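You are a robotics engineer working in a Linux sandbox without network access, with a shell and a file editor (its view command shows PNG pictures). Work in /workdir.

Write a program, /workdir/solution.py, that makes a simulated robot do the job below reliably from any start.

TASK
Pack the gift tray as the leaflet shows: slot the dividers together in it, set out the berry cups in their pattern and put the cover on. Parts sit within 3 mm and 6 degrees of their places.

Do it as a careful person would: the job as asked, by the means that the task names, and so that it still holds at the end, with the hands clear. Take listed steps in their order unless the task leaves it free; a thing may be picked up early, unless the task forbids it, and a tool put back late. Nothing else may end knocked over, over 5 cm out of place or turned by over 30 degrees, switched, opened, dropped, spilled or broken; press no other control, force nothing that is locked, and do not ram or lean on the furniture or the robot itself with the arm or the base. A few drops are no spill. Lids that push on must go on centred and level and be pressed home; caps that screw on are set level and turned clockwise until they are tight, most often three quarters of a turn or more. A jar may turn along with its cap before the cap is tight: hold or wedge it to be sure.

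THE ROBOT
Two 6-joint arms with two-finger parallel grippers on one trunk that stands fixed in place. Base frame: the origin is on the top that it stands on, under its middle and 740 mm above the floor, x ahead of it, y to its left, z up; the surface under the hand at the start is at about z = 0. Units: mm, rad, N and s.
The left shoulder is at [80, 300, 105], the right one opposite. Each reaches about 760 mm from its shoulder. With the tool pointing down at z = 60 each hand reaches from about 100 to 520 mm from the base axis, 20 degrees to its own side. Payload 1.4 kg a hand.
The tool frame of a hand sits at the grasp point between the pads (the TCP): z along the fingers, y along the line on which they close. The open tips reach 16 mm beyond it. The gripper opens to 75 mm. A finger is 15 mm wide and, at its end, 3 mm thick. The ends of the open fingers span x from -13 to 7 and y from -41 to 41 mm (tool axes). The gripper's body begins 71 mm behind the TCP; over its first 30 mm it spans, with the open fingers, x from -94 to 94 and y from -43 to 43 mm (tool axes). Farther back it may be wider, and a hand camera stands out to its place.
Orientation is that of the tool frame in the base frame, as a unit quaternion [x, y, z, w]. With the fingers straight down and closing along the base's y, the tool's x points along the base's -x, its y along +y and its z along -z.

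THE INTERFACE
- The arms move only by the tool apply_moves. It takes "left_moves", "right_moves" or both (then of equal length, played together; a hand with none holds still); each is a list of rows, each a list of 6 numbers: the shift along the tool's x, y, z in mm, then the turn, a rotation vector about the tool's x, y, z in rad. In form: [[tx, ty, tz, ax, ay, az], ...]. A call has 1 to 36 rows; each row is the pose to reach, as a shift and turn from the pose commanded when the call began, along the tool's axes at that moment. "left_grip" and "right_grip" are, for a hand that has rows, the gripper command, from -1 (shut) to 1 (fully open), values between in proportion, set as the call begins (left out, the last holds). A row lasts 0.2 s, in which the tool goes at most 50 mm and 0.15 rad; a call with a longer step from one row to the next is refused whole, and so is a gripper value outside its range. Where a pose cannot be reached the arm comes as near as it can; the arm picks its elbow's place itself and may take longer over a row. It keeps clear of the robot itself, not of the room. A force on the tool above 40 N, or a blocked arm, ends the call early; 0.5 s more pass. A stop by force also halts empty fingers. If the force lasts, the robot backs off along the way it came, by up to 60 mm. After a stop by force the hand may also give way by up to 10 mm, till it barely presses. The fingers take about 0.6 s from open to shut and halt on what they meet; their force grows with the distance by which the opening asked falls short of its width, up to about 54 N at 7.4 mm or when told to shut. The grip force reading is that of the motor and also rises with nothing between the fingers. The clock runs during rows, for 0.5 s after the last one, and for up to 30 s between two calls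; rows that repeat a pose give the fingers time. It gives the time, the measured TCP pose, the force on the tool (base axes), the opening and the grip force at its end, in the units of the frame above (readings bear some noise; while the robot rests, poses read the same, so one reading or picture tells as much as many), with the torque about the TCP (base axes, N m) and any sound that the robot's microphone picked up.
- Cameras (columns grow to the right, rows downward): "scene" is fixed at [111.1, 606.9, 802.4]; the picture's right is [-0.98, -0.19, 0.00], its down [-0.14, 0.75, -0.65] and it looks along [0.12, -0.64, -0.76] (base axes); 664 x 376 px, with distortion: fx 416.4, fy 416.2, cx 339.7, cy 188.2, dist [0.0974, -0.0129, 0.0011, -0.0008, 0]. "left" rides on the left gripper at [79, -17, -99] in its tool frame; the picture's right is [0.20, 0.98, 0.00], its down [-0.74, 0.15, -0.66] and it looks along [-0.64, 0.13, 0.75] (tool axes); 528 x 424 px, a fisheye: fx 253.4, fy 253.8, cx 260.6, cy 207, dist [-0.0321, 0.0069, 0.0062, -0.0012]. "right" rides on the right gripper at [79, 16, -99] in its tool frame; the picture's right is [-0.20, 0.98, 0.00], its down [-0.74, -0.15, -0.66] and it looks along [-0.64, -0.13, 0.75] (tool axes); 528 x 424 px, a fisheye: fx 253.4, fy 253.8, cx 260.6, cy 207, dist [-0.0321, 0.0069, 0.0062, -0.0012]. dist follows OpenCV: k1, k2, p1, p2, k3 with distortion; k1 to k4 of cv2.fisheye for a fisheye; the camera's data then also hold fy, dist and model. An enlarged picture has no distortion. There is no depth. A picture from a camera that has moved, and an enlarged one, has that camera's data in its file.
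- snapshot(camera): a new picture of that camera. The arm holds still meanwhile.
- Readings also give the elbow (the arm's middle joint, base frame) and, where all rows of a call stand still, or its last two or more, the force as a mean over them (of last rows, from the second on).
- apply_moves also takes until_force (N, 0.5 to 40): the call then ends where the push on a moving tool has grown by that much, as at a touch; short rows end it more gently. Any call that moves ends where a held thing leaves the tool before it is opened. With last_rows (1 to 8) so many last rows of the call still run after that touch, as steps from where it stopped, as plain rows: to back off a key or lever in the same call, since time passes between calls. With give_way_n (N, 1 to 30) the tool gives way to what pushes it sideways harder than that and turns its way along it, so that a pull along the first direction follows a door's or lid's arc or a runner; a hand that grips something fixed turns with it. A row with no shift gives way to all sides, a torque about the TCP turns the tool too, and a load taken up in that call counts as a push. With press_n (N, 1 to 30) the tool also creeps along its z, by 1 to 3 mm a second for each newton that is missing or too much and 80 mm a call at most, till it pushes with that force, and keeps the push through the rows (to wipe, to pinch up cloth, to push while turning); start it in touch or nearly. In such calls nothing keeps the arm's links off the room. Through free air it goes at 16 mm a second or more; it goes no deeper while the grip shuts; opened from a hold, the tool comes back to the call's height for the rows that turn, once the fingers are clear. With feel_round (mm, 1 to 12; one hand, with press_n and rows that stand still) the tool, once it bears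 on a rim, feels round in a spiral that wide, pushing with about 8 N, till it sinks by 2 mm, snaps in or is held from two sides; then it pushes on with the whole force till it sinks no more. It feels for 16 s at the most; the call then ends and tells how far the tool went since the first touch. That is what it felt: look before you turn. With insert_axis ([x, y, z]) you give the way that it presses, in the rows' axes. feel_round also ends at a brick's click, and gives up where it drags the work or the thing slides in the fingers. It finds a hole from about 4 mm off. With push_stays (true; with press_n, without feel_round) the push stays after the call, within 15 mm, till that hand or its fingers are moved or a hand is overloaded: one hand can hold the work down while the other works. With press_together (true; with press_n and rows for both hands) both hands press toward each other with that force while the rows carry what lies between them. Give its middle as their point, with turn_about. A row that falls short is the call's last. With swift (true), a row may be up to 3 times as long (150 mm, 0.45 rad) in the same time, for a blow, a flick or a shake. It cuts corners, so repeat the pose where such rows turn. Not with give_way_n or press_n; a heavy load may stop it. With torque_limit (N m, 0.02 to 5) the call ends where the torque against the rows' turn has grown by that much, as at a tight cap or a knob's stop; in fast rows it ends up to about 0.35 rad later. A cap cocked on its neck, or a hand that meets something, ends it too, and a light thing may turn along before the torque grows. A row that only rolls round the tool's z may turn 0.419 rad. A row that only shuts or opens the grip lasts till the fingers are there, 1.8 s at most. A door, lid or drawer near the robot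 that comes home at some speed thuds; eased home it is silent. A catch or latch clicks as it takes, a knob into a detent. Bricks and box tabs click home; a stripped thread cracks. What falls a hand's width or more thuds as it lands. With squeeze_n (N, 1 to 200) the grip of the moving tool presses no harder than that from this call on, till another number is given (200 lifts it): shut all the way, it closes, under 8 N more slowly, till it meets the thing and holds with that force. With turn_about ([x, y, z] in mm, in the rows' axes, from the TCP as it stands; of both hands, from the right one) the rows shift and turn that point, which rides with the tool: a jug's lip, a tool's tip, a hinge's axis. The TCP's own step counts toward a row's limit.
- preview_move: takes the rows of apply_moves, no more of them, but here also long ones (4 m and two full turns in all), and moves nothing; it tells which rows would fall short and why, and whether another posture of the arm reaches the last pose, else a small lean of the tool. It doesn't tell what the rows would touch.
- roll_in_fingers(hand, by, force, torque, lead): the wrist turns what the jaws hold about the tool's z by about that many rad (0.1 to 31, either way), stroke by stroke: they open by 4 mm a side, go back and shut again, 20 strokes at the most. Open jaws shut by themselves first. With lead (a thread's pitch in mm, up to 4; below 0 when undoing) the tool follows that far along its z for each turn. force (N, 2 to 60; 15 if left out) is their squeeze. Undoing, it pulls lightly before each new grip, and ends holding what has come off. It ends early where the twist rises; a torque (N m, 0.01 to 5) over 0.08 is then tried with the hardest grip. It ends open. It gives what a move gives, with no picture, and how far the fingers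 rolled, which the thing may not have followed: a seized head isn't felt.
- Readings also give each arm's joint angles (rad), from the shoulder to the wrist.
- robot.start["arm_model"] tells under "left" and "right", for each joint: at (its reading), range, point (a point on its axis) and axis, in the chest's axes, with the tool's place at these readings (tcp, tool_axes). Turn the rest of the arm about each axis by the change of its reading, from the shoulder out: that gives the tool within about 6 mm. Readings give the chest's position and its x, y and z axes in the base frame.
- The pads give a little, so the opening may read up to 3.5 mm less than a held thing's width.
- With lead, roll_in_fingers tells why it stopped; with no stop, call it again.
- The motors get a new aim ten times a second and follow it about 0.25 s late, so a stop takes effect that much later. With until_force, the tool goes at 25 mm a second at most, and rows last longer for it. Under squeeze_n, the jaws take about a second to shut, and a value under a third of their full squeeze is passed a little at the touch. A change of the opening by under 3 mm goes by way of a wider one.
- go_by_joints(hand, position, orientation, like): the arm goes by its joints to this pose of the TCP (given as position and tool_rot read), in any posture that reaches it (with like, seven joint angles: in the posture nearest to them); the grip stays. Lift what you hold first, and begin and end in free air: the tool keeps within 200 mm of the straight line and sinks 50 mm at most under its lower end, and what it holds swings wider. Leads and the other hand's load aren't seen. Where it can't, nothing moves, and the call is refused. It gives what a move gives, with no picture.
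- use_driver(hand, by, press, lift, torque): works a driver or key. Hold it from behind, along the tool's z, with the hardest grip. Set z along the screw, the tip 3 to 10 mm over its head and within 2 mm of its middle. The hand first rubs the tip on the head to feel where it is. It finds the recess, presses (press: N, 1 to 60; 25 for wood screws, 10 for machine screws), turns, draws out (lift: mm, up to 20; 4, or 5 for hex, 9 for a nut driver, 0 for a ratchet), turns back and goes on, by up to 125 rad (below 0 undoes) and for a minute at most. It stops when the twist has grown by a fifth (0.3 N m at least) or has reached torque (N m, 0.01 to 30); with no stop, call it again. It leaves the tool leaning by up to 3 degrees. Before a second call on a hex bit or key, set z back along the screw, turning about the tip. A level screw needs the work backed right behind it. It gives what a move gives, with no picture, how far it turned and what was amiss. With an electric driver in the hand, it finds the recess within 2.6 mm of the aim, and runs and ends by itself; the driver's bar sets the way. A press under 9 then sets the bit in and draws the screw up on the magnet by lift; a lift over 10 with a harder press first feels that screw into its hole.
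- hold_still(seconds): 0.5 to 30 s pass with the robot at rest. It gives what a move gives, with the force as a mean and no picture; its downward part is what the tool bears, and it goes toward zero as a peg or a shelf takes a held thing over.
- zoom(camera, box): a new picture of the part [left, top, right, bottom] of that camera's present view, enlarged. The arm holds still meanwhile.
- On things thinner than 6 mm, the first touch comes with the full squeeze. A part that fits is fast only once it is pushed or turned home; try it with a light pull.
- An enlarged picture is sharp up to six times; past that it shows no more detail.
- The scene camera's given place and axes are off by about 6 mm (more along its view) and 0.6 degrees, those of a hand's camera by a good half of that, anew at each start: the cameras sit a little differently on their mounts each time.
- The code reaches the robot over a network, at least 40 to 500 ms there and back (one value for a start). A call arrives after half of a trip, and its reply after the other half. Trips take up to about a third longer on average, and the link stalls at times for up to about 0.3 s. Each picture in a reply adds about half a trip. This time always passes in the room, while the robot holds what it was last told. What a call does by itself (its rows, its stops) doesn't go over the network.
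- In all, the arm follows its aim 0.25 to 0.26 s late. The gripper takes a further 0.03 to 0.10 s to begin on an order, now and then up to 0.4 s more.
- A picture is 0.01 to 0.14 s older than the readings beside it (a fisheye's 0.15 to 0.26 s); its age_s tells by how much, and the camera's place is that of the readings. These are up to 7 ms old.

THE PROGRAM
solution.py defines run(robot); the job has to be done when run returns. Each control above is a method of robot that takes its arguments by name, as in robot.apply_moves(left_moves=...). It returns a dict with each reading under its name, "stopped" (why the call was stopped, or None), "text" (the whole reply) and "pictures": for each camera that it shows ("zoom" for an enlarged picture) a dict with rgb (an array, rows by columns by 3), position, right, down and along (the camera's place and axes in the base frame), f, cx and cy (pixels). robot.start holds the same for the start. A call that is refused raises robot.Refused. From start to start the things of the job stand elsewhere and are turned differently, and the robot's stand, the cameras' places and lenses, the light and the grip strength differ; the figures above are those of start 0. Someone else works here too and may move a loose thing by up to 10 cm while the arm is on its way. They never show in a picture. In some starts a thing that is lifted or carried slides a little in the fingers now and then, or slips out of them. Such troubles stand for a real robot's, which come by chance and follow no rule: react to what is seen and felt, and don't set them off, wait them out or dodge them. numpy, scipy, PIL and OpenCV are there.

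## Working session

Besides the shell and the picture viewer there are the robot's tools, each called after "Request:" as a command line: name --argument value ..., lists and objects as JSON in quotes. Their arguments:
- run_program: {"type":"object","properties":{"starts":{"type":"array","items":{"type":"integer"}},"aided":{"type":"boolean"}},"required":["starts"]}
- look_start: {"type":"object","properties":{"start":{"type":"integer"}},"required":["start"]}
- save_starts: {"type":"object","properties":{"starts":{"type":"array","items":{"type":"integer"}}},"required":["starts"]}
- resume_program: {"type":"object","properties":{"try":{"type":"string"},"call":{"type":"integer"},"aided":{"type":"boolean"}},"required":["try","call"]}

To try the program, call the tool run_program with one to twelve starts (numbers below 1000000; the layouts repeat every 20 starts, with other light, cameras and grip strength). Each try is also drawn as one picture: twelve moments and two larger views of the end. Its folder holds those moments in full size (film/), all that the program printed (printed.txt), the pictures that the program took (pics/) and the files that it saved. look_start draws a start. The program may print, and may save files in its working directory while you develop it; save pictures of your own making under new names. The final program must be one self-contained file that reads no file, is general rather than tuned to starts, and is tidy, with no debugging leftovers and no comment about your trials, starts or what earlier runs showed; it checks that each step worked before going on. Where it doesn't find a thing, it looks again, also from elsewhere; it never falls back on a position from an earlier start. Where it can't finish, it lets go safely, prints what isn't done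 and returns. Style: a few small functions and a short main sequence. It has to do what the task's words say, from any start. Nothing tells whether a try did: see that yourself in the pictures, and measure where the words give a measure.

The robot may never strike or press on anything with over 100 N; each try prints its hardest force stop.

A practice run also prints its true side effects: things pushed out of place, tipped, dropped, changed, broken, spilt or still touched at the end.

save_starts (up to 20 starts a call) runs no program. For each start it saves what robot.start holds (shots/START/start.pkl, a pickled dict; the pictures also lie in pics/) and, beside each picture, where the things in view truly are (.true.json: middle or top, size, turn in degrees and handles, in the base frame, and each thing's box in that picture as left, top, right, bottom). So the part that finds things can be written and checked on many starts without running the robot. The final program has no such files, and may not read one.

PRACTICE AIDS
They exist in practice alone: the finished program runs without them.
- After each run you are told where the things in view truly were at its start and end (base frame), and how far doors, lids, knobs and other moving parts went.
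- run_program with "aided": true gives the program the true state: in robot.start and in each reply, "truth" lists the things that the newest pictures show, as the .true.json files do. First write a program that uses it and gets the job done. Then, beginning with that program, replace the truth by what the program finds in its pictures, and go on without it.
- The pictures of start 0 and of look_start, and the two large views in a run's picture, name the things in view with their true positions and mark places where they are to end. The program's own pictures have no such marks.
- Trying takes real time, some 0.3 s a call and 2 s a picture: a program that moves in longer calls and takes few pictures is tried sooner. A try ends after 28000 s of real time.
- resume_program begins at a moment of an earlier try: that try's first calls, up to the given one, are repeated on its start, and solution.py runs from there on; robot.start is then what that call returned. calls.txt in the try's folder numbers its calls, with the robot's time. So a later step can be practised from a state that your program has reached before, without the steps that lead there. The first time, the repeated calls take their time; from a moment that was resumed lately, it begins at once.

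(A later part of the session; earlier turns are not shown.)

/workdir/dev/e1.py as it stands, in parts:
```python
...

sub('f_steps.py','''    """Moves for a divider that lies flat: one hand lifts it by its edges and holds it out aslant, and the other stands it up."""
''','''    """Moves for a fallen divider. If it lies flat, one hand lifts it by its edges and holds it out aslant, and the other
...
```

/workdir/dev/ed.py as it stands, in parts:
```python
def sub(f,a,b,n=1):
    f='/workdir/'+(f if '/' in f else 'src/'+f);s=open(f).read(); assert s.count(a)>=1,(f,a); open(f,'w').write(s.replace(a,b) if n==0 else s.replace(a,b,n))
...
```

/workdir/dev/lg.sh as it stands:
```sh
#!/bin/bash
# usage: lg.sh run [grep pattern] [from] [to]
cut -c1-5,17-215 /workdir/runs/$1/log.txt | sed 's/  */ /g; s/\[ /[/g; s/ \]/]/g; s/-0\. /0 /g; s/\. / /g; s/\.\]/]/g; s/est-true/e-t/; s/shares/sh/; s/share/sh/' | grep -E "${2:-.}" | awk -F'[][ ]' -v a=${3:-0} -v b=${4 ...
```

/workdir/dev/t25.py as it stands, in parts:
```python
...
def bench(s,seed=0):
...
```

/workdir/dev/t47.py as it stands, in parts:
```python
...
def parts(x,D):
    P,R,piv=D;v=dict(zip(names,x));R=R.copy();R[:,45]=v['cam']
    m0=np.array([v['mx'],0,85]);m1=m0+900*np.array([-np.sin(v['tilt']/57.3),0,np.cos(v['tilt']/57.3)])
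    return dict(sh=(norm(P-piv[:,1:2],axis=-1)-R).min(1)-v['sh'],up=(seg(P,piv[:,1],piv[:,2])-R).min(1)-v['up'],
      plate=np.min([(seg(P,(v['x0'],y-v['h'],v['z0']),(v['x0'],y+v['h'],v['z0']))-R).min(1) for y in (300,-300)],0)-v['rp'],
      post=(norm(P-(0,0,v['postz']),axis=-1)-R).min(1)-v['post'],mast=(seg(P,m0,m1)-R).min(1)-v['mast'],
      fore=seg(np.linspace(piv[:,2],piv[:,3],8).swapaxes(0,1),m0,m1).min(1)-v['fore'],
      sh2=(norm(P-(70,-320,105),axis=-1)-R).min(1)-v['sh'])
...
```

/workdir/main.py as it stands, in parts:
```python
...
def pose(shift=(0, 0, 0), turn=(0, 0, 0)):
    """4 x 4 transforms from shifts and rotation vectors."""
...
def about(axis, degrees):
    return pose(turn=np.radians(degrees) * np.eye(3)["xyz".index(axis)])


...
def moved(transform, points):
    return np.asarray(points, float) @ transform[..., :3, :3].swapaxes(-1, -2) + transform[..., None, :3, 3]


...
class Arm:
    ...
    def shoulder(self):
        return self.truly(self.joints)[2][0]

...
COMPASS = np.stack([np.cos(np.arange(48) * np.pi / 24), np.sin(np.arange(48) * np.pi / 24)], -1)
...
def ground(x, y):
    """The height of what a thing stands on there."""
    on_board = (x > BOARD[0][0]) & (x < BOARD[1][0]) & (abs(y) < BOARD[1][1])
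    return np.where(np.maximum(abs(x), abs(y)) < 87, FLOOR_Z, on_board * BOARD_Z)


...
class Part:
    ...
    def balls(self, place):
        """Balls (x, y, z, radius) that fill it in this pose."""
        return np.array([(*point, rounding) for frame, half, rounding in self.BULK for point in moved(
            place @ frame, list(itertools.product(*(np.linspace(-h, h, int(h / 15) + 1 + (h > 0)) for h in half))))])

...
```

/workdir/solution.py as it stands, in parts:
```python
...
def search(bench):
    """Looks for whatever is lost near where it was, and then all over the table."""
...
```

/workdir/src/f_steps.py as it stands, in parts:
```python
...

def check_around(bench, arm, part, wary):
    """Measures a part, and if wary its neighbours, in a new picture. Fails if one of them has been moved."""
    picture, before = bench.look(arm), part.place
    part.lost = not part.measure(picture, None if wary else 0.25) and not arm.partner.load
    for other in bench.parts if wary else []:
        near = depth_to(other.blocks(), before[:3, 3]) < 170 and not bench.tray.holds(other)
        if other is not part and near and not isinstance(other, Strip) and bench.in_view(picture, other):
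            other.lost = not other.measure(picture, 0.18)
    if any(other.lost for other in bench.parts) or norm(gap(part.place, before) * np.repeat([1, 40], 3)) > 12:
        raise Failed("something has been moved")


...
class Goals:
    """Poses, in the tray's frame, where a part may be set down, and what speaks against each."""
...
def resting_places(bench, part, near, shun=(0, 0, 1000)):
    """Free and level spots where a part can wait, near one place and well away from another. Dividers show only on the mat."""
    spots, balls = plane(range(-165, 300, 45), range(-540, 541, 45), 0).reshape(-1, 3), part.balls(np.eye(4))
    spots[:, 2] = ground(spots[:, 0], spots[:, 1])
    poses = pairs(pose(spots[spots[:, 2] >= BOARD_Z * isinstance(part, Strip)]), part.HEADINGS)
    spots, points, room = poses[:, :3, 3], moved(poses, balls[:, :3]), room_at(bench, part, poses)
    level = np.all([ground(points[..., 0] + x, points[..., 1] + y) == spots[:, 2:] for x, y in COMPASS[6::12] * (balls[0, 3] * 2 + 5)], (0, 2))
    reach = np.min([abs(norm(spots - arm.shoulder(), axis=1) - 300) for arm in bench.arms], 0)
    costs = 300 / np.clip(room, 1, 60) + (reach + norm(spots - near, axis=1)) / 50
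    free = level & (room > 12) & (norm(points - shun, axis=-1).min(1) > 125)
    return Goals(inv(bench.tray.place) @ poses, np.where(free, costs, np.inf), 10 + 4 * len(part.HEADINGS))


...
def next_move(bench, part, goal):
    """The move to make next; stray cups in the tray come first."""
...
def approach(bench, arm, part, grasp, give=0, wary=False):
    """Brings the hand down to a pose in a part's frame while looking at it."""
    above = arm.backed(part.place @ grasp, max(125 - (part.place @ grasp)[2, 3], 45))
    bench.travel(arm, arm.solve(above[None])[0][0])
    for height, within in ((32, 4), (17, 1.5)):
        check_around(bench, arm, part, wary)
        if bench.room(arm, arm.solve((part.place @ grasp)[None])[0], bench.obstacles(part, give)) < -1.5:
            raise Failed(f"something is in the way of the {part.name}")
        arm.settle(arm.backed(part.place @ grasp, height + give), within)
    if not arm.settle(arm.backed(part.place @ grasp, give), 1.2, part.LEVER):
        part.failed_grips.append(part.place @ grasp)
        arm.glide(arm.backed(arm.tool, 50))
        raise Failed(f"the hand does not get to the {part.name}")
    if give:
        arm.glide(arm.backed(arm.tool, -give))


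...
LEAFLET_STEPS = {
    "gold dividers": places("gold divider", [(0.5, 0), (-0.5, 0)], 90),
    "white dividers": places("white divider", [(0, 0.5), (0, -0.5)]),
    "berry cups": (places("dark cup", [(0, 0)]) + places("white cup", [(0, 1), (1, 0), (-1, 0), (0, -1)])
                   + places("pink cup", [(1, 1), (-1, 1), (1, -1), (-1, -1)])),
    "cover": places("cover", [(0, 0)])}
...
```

```bash
cd /workdir/dev; ./lg.sh 033_start3007 '.' 222 262 | cut -c1-170 | head -36; ./lg.sh 033_start3007 'FAILED' 262 | cut -c1-80
```

```text
[223 look r sh 0.81 0.00 jump [0.91 -1.02 0.19 -0.02 -0.21 -0.17] at [41 -401 156] tray [-1.23 -17.68 -1.75] 
[225 look r sh 0.61 0.00 jump [0.52 0.58 -0.09 0.04 -0.06 0.04] at [24 -368 166] tray [-1.23 -17.68 -1.75] 
[227 look r sh 0.69 0.78 jump [-0.54 -0.16 -0.45 -0.06 0.1 0.02] at [4 -383 162] tray [-0.91 -18.2 -1.7] e-t [-0.23 -0.69 -0.5]
[227 FIND gold divider ok lean 1 [16.9 -360.4 13.2 -0.8 -0.2 0.7] e-t [-0.16 -0.17 1.15] tilt 0 yaw -179.0
[227 found all
[227 PICK gold divider [17 -360 13 -1 0 1] 2 goals cost 20 right tilt 22
[230 look r sh 0.19 0.79 jump [0.38 0.73 0.62 0.21 -0.14 0.01] at [4 -360 126] tray [-0.99 -18.32 -1.69] e-t [0.09 -1.2 -0.5]
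[230 measure gold divider True sh 0.31 [16.89 -360.36 13.16 -0.8 -0.21 0.69] e-t [-0.16 -0.17 1.15] tilt 0 yaw -179.0
[232 look r sh 0.00 0.00 jump [0 0 0 0 0 -0] at [3 -360 73] tray [-0.99 -18.32 -1.69] 
[232 measure gold divider False sh 0.00 [16.89 -360.36 13.16 -0.8 -0.21 0.69] e-t [-0.16 -0.17 1.15] tilt 0 yaw -179.0
[232 FAILED something has been moved
[234 look r sh 0.76 0.00 jump [-0.29 -0.2 -0.64 -0.03 0.15 -0.01] at [29 -403 156] tray [-0.99 -18.32 -1.69] 
[236 look r sh 0.60 0.00 jump [-0.2 -0.24 0.06 -0.01 0.01 -0.05] at [24 -368 164] tray [-0.99 -18.32 -1.69] 
[238 look r sh 0.72 0.77 jump [0.1 0.66 -0.09 0.03 -0.04 0.16] at [4 -383 163] tray [-0.81 -18.4 -1.7] e-t [0.01 -1.32 -0.5]
[238 FIND gold divider ok lean 0 [16.9 -360.4 13.5 -0.1 -0.1 0.7] e-t [-0.18 -0.37 1.47] tilt 0 yaw -179.0
[238 found all
[238 PICK gold divider [17 -360 13 0 0 1] 2 goals cost 20 right tilt 22
[241 look r sh 0.23 0.78 jump [-0.12 -0.1 -0.19 0 0.05 -0.05] at [4 -361 126] tray [-1 -18.35 -1.7] e-t [0.19 -1.4 -0.5]
[241 measure gold divider True sh 0.48 [16.85 -360.09 13.47 -0.11 -0.13 0.65] e-t [-0.18 -0.06 1.47] tilt 0 yaw -179.0
[243 look r sh 0.00 0.00 jump [0 0 0 0 0 0] at [4 -360 75] tray [-1 -18.35 -1.7] 
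[243 measure gold divider False sh 0.00 [16.85 -360.09 13.47 -0.11 -0.13 0.65] e-t [-0.18 -0.06 1.47] tilt 0 yaw -179.0
[243 FAILED something has been moved
[245 look r sh 0.77 0.00 jump [0.25 -0.52 -0.09 -0.03 -0.01 -0.14] at [27 -403 156] tray [-1 -18.35 -1.7] 
[247 look r sh 0.60 0.00 jump [-0.44 0.06 -0.12 -0.03 0.07 0.07] at [24 -367 164] tray [-1 -18.35 -1.7] 
[249 look r sh 0.71 0.78 jump [-0.25 0.36 -0.13 0.04 0.03 0.09] at [4 -383 163] tray [-0.96 -18.55 -1.73] e-t [0 -1.35 -0.5]
[249 FIND gold divider ok lean 1 [17 -360.4 13.1 -0.8 -0.2 0.7] e-t [-0.09 -0.17 1.08] tilt 0 yaw -179.0
[249 found all
[249 PICK gold divider [17 -360 13 -1 0 1] 2 goals cost 20 right tilt 22
[252 look r sh 0.17 0.77 jump [0.54 -0.07 0.41 0.06 -0.13 -0.12] at [5 -360 125] tray [-1.23 -18.39 -1.7] e-t [0.04 -1.55 -0.49]
[252 measure gold divider True sh 0.28 [16.96 -360.36 13.08 -0.8 -0.22 0.67] e-t [-0.09 -0.17 1.08] tilt 0 yaw -179.0
[254 look r sh 0.00 0.00 jump [0 0 0 0 0 -0] at [4 -361 74] tray [-1.23 -18.39 -1.7] 
[254 measure gold divider False sh 0.00 [16.96 -360.36 13.08 -0.8 -0.22 0.67] e-t [-0.09 -0.17 1.08] tilt 0 yaw -179.0
[254 FAILED something has been moved
[256 look r sh 0.78 0.00 jump [-0.54 0.59 -0.7 0.03 0.18 0.15] at [28 -403 155] tray [-1.23 -18.39 -1.7] 
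[258 look r sh 0.60 0.00 jump [-0.16 0.43 0.3 0.03 -0.04 0.12] at [24 -370 165] tray [-1.23 -18.39 -1.7] 
[260 look r sh 0.72 0.78 jump [0.13 0.29 0 -0.01 -0.05 0.07] at [5 -383 164] tray [-1.01 -18.61 -1.77] e-t [-0.23 -1.39 -0.49]
[263 FAILED something has been moved
[274 FAILED something has been moved
[283 FAILED something has been moved
[292 FAILED something has been moved
[303 FAILED something has been moved
[314 FAILED something has been moved
[325 FAILED something has been moved
[334 FAILED something has been moved
[345 FAILED something has been moved
[345 FAILED the gold divider is not in its place
```

```bash
cd /workdir/dev; cat vw.py; sed -n 1,75p ../src/b_picture.py
```

```text
# python vw.py run n1 n2 ... : crops around the measured/held part with overlay + labels
from view import *
def part_of(e):
    n=e['name']
    s=Cup(n,dict(d=DARK,w=WHITE,p=PINK)[n[0]]) if 'cup' in n else Strip(n,GOLD if 'gold' in n else WHITE,(0,0)) if 'div' in n else Cover()
    s.place=e['place'];s.shape=s.shapes[0];return s
if __name__=='__main__':
    run=sys.argv[1];ns=[int(a) for a in sys.argv[2:]]
    L=pickle.load(open('/workdir/runs/'+run+'/log.pkl','rb'))['log'];P={p.n:p for p in looks(run,ns)};ims=[]
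    for n in ns:
        e=next(e for e in L if e['kind'] in('hand','measure') and e['n']==n and e['name']!='tray');s=part_of(e)
        c=isinstance(s,Cup)
        a=crop(P[n],moved(s.place,[(0,0,25 if c else 20)])[0],50 if c else 110,260,[(s.shape,s.place)],True)
        cv2.putText(a[0],str(n),(3,14),0,.5,(255,255,0));ims+=a
    tile(ims,4 if len(ns)<5 else 6)


# ---------------------------------------------------------------- pictures

TEAL, PURPLE, WOOD, WHITE, PINK, DARK, LEAF, RED, RIBBON, BLACK, OTHER = (1 << k for k in range(11))
GOLD, ANY = WOOD | DARK, (1 << 11) - 1
NO_MATCHES = np.zeros((0, 3)), np.zeros((0, 2)), np.zeros(0), 8


def colour_labels(red, blue, light, milky):
    """One colour bit a pixel, from log(R/G), log(B/G) and the brightness. Through the milky cover, colours are faint."""
    neutral = (abs(red - 0.02) < 0.14) & (abs(blue + 0.04) < 0.15)
    around = cv2.morphologyEx(cv2.blur(light, (15, 15)), cv2.MORPH_CLOSE, np.ones((121, 121)))
    rules = [(BLACK, (light < 14) | (neutral & (light < 56))),
             (TEAL, (red < (-0.03 if milky else -0.13)) & (blue > -0.22)),
             (PURPLE, (blue > 0.22) & (red > 0.05) & (blue > red - 0.1) | milky & (blue > 0.01) & (red < 0.15)),
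             (RIBBON, (red > 0.48) & (blue > 0.08)),
             (RED, red > 0.7),
             (LEAF, (red < 0.03) & (blue < -0.33)),
             (WHITE, neutral),
             (PINK, (red > 0.15) & (blue > -0.1)),
             (DARK, (red > 0.12) & (light < around * np.clip(0.58 + 2.5 * (red + blue), 0.25, 0.8))),
             (WOOD, blue < -0.18)]
    return np.select([rule for _, rule in rules], [label for label, _ in rules], OTHER).astype(np.uint16)


def no_cast():
    return np.array([0, 0, 100.0])


class Picture:
    """A picture with its lens and colour labels. The camera's colour cast shows on the mat, the least red thing; cast sums it up."""

    def __init__(self, data, cast=None, milky=False):
        self.focal = np.array([data["f"], data.get("fy", data["f"])])
        self.centre = np.array([data["cx"], data["cy"]])
        self.fisheye = data.get("model") == "fisheye"
        self.bend = np.r_[1, data.get("dist", [0, 0])[:4 if self.fisheye else 2]][::-1]
        self.camera = pose(data["position"], Rotation.from_matrix(np.c_[data["right"], data["down"], data["along"]]).as_rotvec())
        self.rgb = cv2.GaussianBlur(data["rgb"].astype(np.float32), (0, 0), 0.6)
        logs, light = np.log(self.rgb + 4), self.rgb.mean(2)
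        red, blue = logs[..., 0] - logs[..., 1], logs[..., 2] - logs[..., 1]
        cast, plain = no_cast() if cast is None else cast, (abs(blue) < 0.3) & (light > 45)
        mat = plain & (red < min(np.percentile(np.r_[red[plain], 0], 2) + 0.1, (cast[0] + 16) / cast[2] - 0.14))
        if mat.sum() > 500 and not milky:
            cast += mat.sum() * np.array([np.median(red[mat]) + 0.24, np.median(blue[mat]), 1])
        self.labels = colour_labels(red - cast[0] / cast[2], blue - cast[1] / cast[2], light, milky)
        self.hidden = cv2.dilate((cv2.blur(light, (5, 5)) < 5).astype(np.uint8), np.ones((7, 7)))

    def pixels(self, points):
        """Where points, given in the camera's frame, appear."""
        across = np.hypot(points[..., 0], points[..., 1]) + 1e-9
        angle = np.arctan2(across, points[..., 2])
        radius = np.minimum(angle, 1.7) if self.fisheye else np.tan(np.minimum(angle, 1.0))
        return points[..., :2] * (radius * np.polyval(self.bend, radius ** 2) / across)[..., None] * self.focal + self.centre

    def rays(self, pixels):
        flat = (pixels - self.centre) / self.focal
        radius = bent = norm(flat, axis=-1, keepdims=True)
        for _ in range(6):
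            radius = bent / np.polyval(self.bend, radius ** 2)
        angle = radius if self.fisheye else np.arctan(radius)
        return np.concatenate([unit(flat) * np.sin(angle), np.cos(angle)], -1)

    def labels_at(self, pixels):
        """The labels at these pixels; 0 outside the picture and behind the gripper."""
        last = np.array(self.labels.shape[::-1]) - 1
        u, v = np.moveaxis(np.clip(np.rint(pixels), 0, last).astype(int), -1, 0)
        return self.labels[v, u] * (((pixels >= 1) & (pixels < last)).all(-1) & (self.hidden[v, u] == 0))

    def labels_on(self, points):
        return self.labels_at(self.pixels(moved(inv(self.camera), points)))

    def hide(self, points, margin):
        """Marks the pixels that a convex body with these corners, given in the camera's frame, covers."""
```

```bash
cd /workdir/dev; python vw.py 033_start3007 230 232; sed -n 75,175p ../src/b_picture.py
```

```text
        """Marks the pixels that a convex body with these corners, given in the camera's frame, covers."""
        hull = cv2.convexHull(np.rint(self.pixels(points)).astype(np.int32))
        cv2.fillConvexPoly(self.hidden, hull, 1)
        cv2.polylines(self.hidden, [hull], True, 1, margin)

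    def without(self, blocks):
        """The same picture with these blocks hidden."""
        picture = copy.copy(self)
        picture.hidden = self.hidden.copy()
        for known in blocks:
            picture.hide(moved(inv(self.camera), corners(*known)), 7)
        return picture

    def edges(self, pixels, normals, inner, outer, reach, by_light):
        """How far along each normal the colour turns from inner to outer, or NaN."""
        steps = np.arange(-reach - 5, reach + 5.1, 0.5)
        lines = (pixels[:, None] + steps[:, None] * normals[:, None]).astype(np.float32)
        side = (normals[:, None, ::-1] * (1, -1)).astype(np.float32)
        rgb = sum(cv2.remap(self.rgb, lines + s * side, None, cv2.INTER_LINEAR, borderMode=cv2.BORDER_REPLICATE) for s in (-1, 1)) / 2
        labels, at = self.labels_at(lines), np.arange(10, len(steps) - 10)
        slope = rgb[:, at + 1] - rgb[:, at - 1]
        light = slope @ (0.3, 0.59, 0.11)
        hue = np.hypot(slope[..., 0] - slope[..., 1], slope[..., 2] - slope[..., 1])
        alike = (inner == outer)[:, None]
        strength = np.where(alike, -light, np.hypot(hue, by_light * light))
        before, after = (np.bitwise_or.reduce([labels[:, at + s * k] for k in range(2, 9)]) for s in (-1, 1))
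        fits = (before & inner[:, None] > 0) & (after & outer[:, None] > 0) & (labels[:, at - 3] > 0) & (labels[:, at + 3] > 0)
        fits &= alike | (labels[:, at + 7] & inner[:, None] == 0) & (labels[:, at - 4] & outer[:, None] & ~inner[:, None] & (TEAL | PURPLE) == 0)
        peak = (strength >= np.roll(strength, 1, 1)) & (strength >= np.roll(strength, -1, 1)) & (strength > 3)
        score = (fits & peak) * strength * np.exp(-0.5 * (steps[at] / reach) ** 2)
        best, row = score[:, 1:-1].argmax(1) + 1, np.arange(len(pixels))
        a, b, c = (strength[row, best + k] for k in (-1, 0, 1))
        offset = steps[at[best]] + 0.5 * np.clip((a - c) / (2 * (a - 2 * b + c) - 1e-9), -0.5, 0.5)
        return np.where(score[row, best] > 0, offset, np.nan)


class Outlined:
    """A shape that is matched by the edges along its outline."""

    def matches(self, picture, seen, reach):
        """Its points, directions in the picture and where along these the points were found; and how many were sought."""
        points, normals, inner, outer = self.outline(picture, seen)
        if reach > 3:
            points, normals, inner, outer = (a[inner & outer != PURPLE] for a in (points, normals, inner, outer))
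        if len(points) < 8:
            return NO_MATCHES
        pixels = picture.pixels(moved(seen, points))
        places = (pixels * normals).sum(1) + picture.edges(pixels, normals, inner, outer, reach, self.by_light)
        found = ~np.isnan(places)
        return points[found], normals[found], places[found], len(points)


class Boxes(Outlined):
    """A thing made of coloured boxes (low corner, high corner, colour), seen against a background colour. Edges below lowest are left out."""

    def __init__(self, boxes, background, by_light=0.0, lowest=0):
        self.low, self.high, self.colour = (np.array(column) for column in zip(*boxes))
        self.background, self.by_light = background, by_light
        points, along = [], []
        for low, high, axis in ((*box[:2], axis) for box in boxes for axis in range(3)):
            choices = [(low[k], high[k]) for k in range(3)]
            length = high[axis] - low[axis]
            if length > 8:
                choices[axis] = np.linspace(low[axis] + 3, high[axis] - 3, int(length / 3))
                points += itertools.product(*choices)
                along += [np.eye(3)[axis]] * (len(points) - len(along))
        keep = np.array(points)[:, 2] >= lowest
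        self.points, self.along = np.array(points, float)[keep], np.array(along)[keep]

    def first_hit(self, eye, rays):
        """Distance, colour and whether it is a top face, for each ray."""
        with np.errstate(divide="ignore", invalid="ignore"):
            ends = np.array([(corner - eye) / rays[:, None] for corner in (self.low, self.high)])
        enter, leave = ends.min(0), ends.max(0).min(2)
        distance = np.where((enter.max(2) <= leave) & (leave > 0), enter.max(2), np.inf)
        row, box = np.arange(len(rays)), distance.argmin(1)
        distance, top = distance[row, box], enter[row, box].argmax(1) == 2
        missed = np.isinf(distance) | (self.colour[box] == TEAL) & ~top
        return distance, np.where(missed, self.background, self.colour[box]), top

    def outline(self, picture, seen):
        """Edge points in view, their normals in the picture and the colours on both sides."""
        eye = inv(seen)[:3, 3]
        keep = picture.labels_at(picture.pixels(moved(seen, self.points))) > 0
        keep[keep] = self.first_hit(eye, unit(self.points[keep] - eye))[0] > norm(self.points[keep] - eye, axis=1) - 0.3
        points = self.points[keep]
        pixels = picture.pixels(moved(seen, points))
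        normals = unit(picture.pixels(moved(seen, points + 0.3 * self.along[keep])) - pixels)[:, ::-1] * (1, -1)
        (_, inner, top), (_, outer, outer_top) = (self.first_hit(eye, picture.rays(pixels + s * normals) @ seen[:3, :3]) for s in (-1.2, 1.2))
        flip = np.where(inner == outer, outer_top, inner == self.background)
        keep = (inner != outer) | (inner == PURPLE) & (top != outer_top)
        normals[flip] *= -1
        return points[keep], normals[keep], np.where(flip, outer, inner)[keep], np.where(flip, inner, outer)[keep]


def fit(views, mean, cov, reaches):
    """Finds the parameters, with this prior, at which shapes match pictures. A view is a picture, a shape and a
    function from parameters to its pose in the camera. Returns them, their covariance and each view's matched share."""
    x, nudges, prior = np.array(mean, float), np.sqrt(np.diag(cov)) * 1e-3, inv(cov)
    for reach in reaches:
        matches = [shape.matches(picture, seen_at(x), reach) for picture, shape, seen_at in views]
```

View /workdir/m.png

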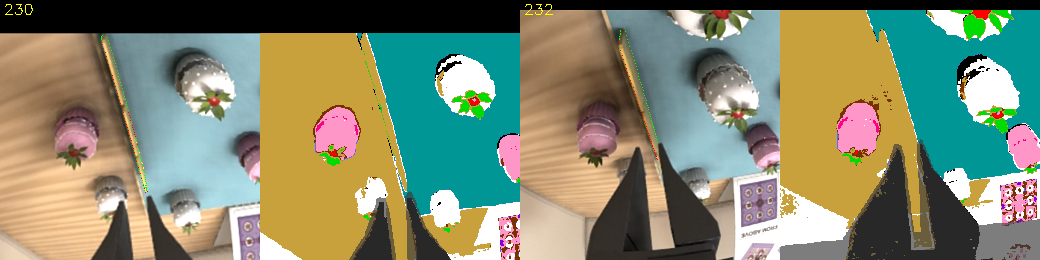

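```bash
cd /workdir/dev; python - <<'E'
from ed import *
sub('f_steps.py','''    level = np.all([ground(points[..., 0] + x, points[..., 1] + y) == spots[:, 2:] for x, y in COMPASS[6::12] * (balls[0, 3] * 2 + 5)], (0, 2))
''','''    margins = COMPASS[6::12] * (5 if isinstance(part, Cover) else 45)
    level = np.all([ground(points[..., 0] + x, points[..., 1] + y) == spots[:, 2:] for x, y in margins], (0, 2))
''')
sub('f_steps.py','''def check_around(bench, arm, part, wary):
    """Measures a part, and if wary its neighbours, in a new picture. Fails if one of them has been moved."""''','''def check_around(bench, arm, part, wary, least):
    """Measures a part, and if wary its neighbours, in a new picture. Fails if one has been moved. If not wary, this least match will do."""''')
sub('f_steps.py','None if wary else 0.25)','None if wary else least)')
sub('f_steps.py','''    for height, within in ((32, 4), (17, 1.5)):
        check_around(bench, arm, part, wary)''','''    for height, within, least in ((32, 4, 0.25), (17, 1.5, -1)):
        check_around(bench, arm, part, wary, least)''')
E
grep -n "check_around\|def say\|^def \|^for \|^_" foot.py | head -40; cat mk.py; python mk.py; cat > t92.py <<'E'
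from t25 import *
for s in range(20):
    b=bench(s);S=b.parts[0];S.place=pose((-50,290,13))@about('x',90)
    middle = np.mean([arm.shoulder() for arm in b.arms], 0) + (200, 0, 0)
    g=resting_places(b,S,middle);m=next_move(b,S,Goals(LEAFLET_STEPS['gold dividers'][1][1]@S.TURNS))
    print(s,len(g.poses),'%.0f'%g.costs[0],m.part.name[:4],'%.0f'%m.cost,end=' | ',flush=True)
E
python t92.py
```

```text
7:def say(*a):
9:def v6(T): return vector6(T) * [1, 1, 1, 57.296, 57.296, 57.296]
23:_look = Arm.look
24:def _logged_look(s, *a, **k):
32:def _wrap(owner, name, after=None, before=None):
43:def _fp(r, picture, shape, guess, frame, cov, reaches):
45:_wrap(None, 'fit_pose', _fp)
46:_wrap(None, 'measure_cup', lambda r, *a: _state.update(score=r[0]))
47:def _true(part):
54:def _rec(kind, s, picture, ok):
56:def _m(r, s, picture, *a):
59:_wrap(Part, 'measure', _m)
60:def _h(r, s, picture, tool, slip):
63:_wrap(Part, 'measure_in_hand', _h)
64:_wrap(None, 'pick', before=lambda b, m, w: say('PICK', m.part.name, v6(m.part.place).round(), len(m.goals.poses), 'goals cost %.0f' % m.cost, m.arm.side, '' if m.grip is m.part.GRIP else 'OTHERGRIP', '' if np.allclose(m.grasp @ m.in_hand, np.eye(4), atol=1e-3) else 'ROLLED', 'tilt %.0f' % (180 - lean(m.part.place @ m.turn @ m.grasp))))
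65:_wrap(None, 'put', before=lambda b, a, g: say('PUT', a.load.name, len(g.poses), a.side, 'tilt %.0f' % (180 - lean(a.tool))))
66:_wrap(None, 'fit_in', after=lambda r, b, n, g: say('DONE', n, g[:2, 3], '%.2f' % min(p.miss(b.tray.place @ g) for p in b.parts if p.name == n)))
67:_wrap(None, 'inspect', after=lambda r, b, j: say('INSPECT', r))
68:_wrap(None, 'lower', after=lambda r, b, a, g: r or say('NOT HOME %.1f' % a.load.miss(b.tray.place @ g)))
69:_wrap(None, 'find_lost', after=lambda r, b, p: say('found', [(q.name[:6], q.place[:2, 3].round().astype(int).tolist(), round(lean(q.place))) if not q.lost else q.name + ' LOST' for q in b.parts[4:]] if any(q.lost for q in b.parts) or _state['n'] < 50 else 'all'))
70:_run = globals().get('run')
71:def run(robot):
81:def _sf(r, s, pictures, known):
84:_wrap(Strip, 'find', _sf, lambda s, p, k: _state.update(before=s.place, others=FURNITURE[2:-3] + _state['bench'].others(s)))
85:_wrap(None, 'find_lost', before=lambda b, p: _state.update(bench=b))
86:_wrap(None, 'thread', after=lambda r, b, a, g: say('THREAD', r, 'looks', sum(e['kind'] == 'look' and e['n'] > _state['th'] for e in LOG)), before=lambda *a: _state.update(th=_state['n']))
87:_wrap(None, 'shove', before=lambda b, c: say('SHOVE', c.name, v6(c.place).round()))
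88:_wrap(None, 'uncover', before=lambda *a: say('UNCOVER'))
89:_wrap(None, 'hand_over', before=lambda *a: say('HANDOVER'))
import glob,sys
src=''.join(open(f).read() for f in sorted(glob.glob('/workdir/src/*.py')))
open('/workdir/main.py','w').write(src)
if len(sys.argv)>1:
    foot='' if sys.argv[1]=='final' else open('/workdir/dev/foot.py').read()+''.join(open('/workdir/dev/'+a).read() for a in sys.argv[1:] if a!='dev')
    open('/workdir/solution.py','w').write(src+foot)
0 8 14 gold 116 | 1 14 10 gold 101 | 2 18 11 gold 126 | 3 17 11 gold 101 | 4 21 8 gold 99 | 5 9 12 gold 104 | 6 14 11 cove 168 | 7 12 11 gold 102 | 8 26 9 gold 100 | 9 8 12 gold 109 | 10 14 11 gold 114 | 11 8 14 gold 107 | 12 26 8 cove 169 | 13 11 12 gold 142 | 14 19 9 gold 99 | 15 13 14 gold 106 | 16 9 12 gold 120 | 17 12 12 gold 103 | 18 13 9 gold 99 | 19 11 11 gold 123 | 
```

```bash
cd /workdir/dev; python mk.py final; cp -r ../src /tmp/src_034; cd ..; python - <<'E'
import ast,re,collections
s=open('solution.py').read();t=ast.parse(s)
words=collections.Counter(re.findall(r'[A-Za-z_]\w*',s))
defs=set()
for n in ast.walk(t):
    if isinstance(n,(ast.FunctionDef,ast.ClassDef)): defs.add(n.name)
    if isinstance(n,ast.Name) and isinstance(n.ctx,ast.Store): defs.add(n.id)
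    if isinstance(n,ast.alias): defs.add((n.asname or n.name).split('.')[0])
print('once:',[d for d in defs if words[d]==1])
for f in ast.walk(t):
    if isinstance(f,ast.FunctionDef):
        used={n.id for n in ast.walk(f) if isinstance(n,ast.Name) and isinstance(n.ctx,ast.Load)}
        un=[a.arg for a in f.args.args if a.arg not in used and a.arg!='self']+[n.id for n in ast.walk(f) if isinstance(n,ast.Name) and isinstance(n.ctx,ast.Store) and n.id not in used and n.id!='_']
        if un: print(f.name,un)
print(len(s.splitlines()),max(map(len,s.splitlines())),[l for l in s.splitlines() if re.search(r'print\(|open\(|truth|#(?! ---)',l)])
E
sed -n 1,45p src/a_geometry.py; sed -n 175,253p src/b_picture.py
```

```text
once: ['run']
matches ['reach']
leeway ['grip']
1672 166 ['# The kit.', '        print(f"Not done: {\', \'.join(to_do)} ({trouble}).")']
"""Packs the berry gift tray: gold dividers, white dividers, berry cups, cover.

Everything is reckoned in the board's frame: origin on the table under the tray's usual place,
x away from the robot, y to its left, z up; mm and rad. The joint readings are some degrees
off, so each picture of a hand camera is matched to the tray and its board, which corrects
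a model of the arm. Parts are measured in the same pictures, before, in and after the grip.
"""
import contextlib
import copy
import itertools

import cv2
import numpy as np
from numpy.linalg import inv, norm
from scipy.linalg import block_diag
from scipy.spatial.transform import Rotation

# The kit.
BOARD_Z, FLOOR_Z, RIM_Z = 12.0, 17.0, 45.0
BOARD = ((-115, -370, 0), (215, 370, BOARD_Z))
MAT = ((-112, -367.5, 0), (212.5, 367.5, BOARD_Z))
TRAY = [((-97, -97, BOARD_Z), (97, 97, FLOOR_Z)),
        ((-87, -87, FLOOR_Z), (-85, 87, RIM_Z)), ((85, -87, FLOOR_Z), (87, 87, RIM_Z)),
        ((-87, -87, FLOOR_Z), (87, -85, RIM_Z)), ((-87, 85, FLOOR_Z), (87, 87, RIM_Z))]
HOLDERS = [(-75, 255), (-30, 255), (140, 0), (185, 0)]
HOLDER_BLOCKS = [((x - 9.3, y + end - 8, BOARD_Z), (x + 9.3, y + end + 8, BOARD_Z + 12)) for x, y in HOLDERS for end in (-62, 62)]
PITCH = 57.0


class Failed(Exception):
    """A step that did not work."""


# ---------------------------------------------------------------- geometry

def pose(shift=(0, 0, 0), turn=(0, 0, 0)):
    """4 x 4 transforms from shifts and rotation vectors."""
    shift, turn = np.broadcast_arrays(np.array(shift, float), np.array(turn, float))
    out = np.zeros(shift.shape[:-1] + (4, 4))
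    out[..., :3, :3] = Rotation.from_rotvec(turn.reshape(-1, 3).copy()).as_matrix().reshape(out.shape[:-2] + (3, 3))
    out[..., :3, 3], out[..., 3, 3] = shift, 1
    return out


def pose6(x):
        matches = [shape.matches(picture, seen_at(x), reach) for picture, shape, seen_at in views]
        for scale in np.maximum(reach / np.array([2.5, 4, 6]), 0.55):
            trials = x + np.vstack([0 * x, np.diag(nudges)])
            by_view = [(picture.pixels(moved(seen_at(trials), points)) * normals).sum(-1) - places
                       for (picture, _, seen_at), (points, normals, places, _) in zip(views, matches)]
            misses = np.hstack(by_view)
            slopes, weights = ((misses[1:] - misses[0]) / nudges[:, None]).T, 0.25 / (scale ** 2 + misses[0] ** 2)
            information = prior + slopes.T @ (slopes * weights[:, None])
            x = x - np.linalg.solve(information, slopes.T @ (weights * misses[0]) + prior @ (x - mean))
    return x, inv(information), [(abs(misses[0]) < 1.2).sum() / match[3] for misses, match in zip(by_view, matches)]


def fit_pose(pictures, shapes, guess, frame, cov, reaches):
    """A thing's pose in the board's frame, from a guess whose covariance is given in another frame; and the matched shares."""
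    def seen_in(picture):
        before, after = inv(picture.camera) @ frame, inv(frame) @ guess
        return lambda x: before @ pose6(x) @ after
    x, _, shares = fit([(picture, shape, seen_in(picture)) for picture in pictures for shape in shapes], np.zeros(6), cov, reaches)
    return frame @ pose6(x) @ inv(frame) @ guess, shares


LANDMARKS = Boxes([(*MAT, TEAL)] + [(*box, GOLD) for box in HOLDER_BLOCKS], WOOD)


class Fingertips(Outlined):
    """The outline of both fingertips at an opening, in the tool's frame."""
    by_light = 1.0
    LINES = [((6.8, 1.8, 14), (6.6, 5.6, -6), 16), ((4, 0, 16.2), (-4, 0, 16.1), 5),
             ((-7.3, 0, 14), (-19.9, 0, 0), 10), ((5.2, 1, 16.9), (5.2, 2, 16.9), 4)]

    def __init__(self, width):
        points = np.vstack([np.linspace(a, b, n) for a, b, n in self.LINES])
        ahead = points + np.vstack([np.tile(np.subtract(b, a) * 0.01, (n, 1)) for a, b, n in self.LINES])
        self.points, self.ahead, self.inside = (np.vstack([(p + (0, width / 2, 0)) * (1, s, 1) for s in (-1, 1)])
                                                for p in (points, ahead, np.tile((2.0, 1, 2), (len(points), 1))))

    def outline(self, picture, seen):
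        pixels, ahead, inside = (picture.pixels(moved(seen, p)) for p in (self.points, self.ahead, self.inside))
        normals = unit(ahead - pixels)[:, ::-1] * (1, -1)
        normals *= np.sign(((inside - pixels) * normals).sum(1))[:, None]
        return self.points, normals, np.full(len(pixels), ANY), np.full(len(pixels), ANY)


def hide_gripper(picture, lens, width):
    """Marks the pixels that the fingers and the gripper's body cover."""
    tip = [(6.8, 2, 16), (5, 0, 16.5), (-5.5, 0, 16), (-5.5, 2, 16), (6.8, 7, -14), (-30, 0, -14), (6.8, 0, -14)]
    root = tip[4:] + [(10, 0, -66), (10, 27, -66), (-45, 0, -40), (-45, 12, -40)]
    parts = [(np.array(part) + (0, width / 2, 0)) * (1, s, 1) for part in (tip, root) for s in (-1, 1)]
    parts.append([(12, y, -66) for y in range(-70, 71, 10)] + [(0, -70, -150), (0, 70, -150)])
    for part in parts:
        picture.hide(moved(inv(lens), part), 3)


def plane(xs, ys, z):
    return np.stack(np.meshgrid(xs, ys, [z], indexing="ij"), -1)[:, :, 0].astype(float)


def best_match(grid, maps, pattern, size, yaws):
    """Slides and turns a pattern (weights for each map, by x and y) over maps of a grid. Returns its best score and pose."""
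    steps = np.arange(-size, size + 1) * (grid[0, 1, 1] - grid[0, 0, 1])
    best = (0, None)
    for yaw in yaws:
        x, y, _ = np.moveaxis(plane(steps, steps, 0) @ about("z", yaw)[:3, :3], -1, 0)
        score = sum(cv2.filter2D(seen.astype(np.float32), -1, weights, borderType=cv2.BORDER_CONSTANT) for seen, weights in zip(maps, pattern(x, y)))
        if score.max() > best[0]:
            best = (score.max(), pose(grid.reshape(-1, 3)[score.argmax()] * (1, 1, 0)) @ about("z", yaw))
    return best


def find_tray(pictures):
    """The tray's pose in the base frame, roughly: where a purple square lies on the teal mat."""
    def pattern(x, y):
        tray = np.maximum(abs(x), abs(y)) < 94
        mat = (x > MAT[0][0]) & (x < MAT[1][0]) & (abs(y) < MAT[1][1]) & ~tray
        return 3.0 * tray - mat, mat - 2.0 * tray, -1.0 * (mat | tray)
    grid = plane(range(-150, 750, 6), range(-900, 900, 6), 22)
    labels = np.array([p.labels_on(grid) for p in pictures])
    score, place = best_match(grid, [(labels == colour).any(0) for colour in (PURPLE, TEAL, WOOD)], pattern, 75, range(-30, 31, 3))
    return place if score > 1200 else None
```

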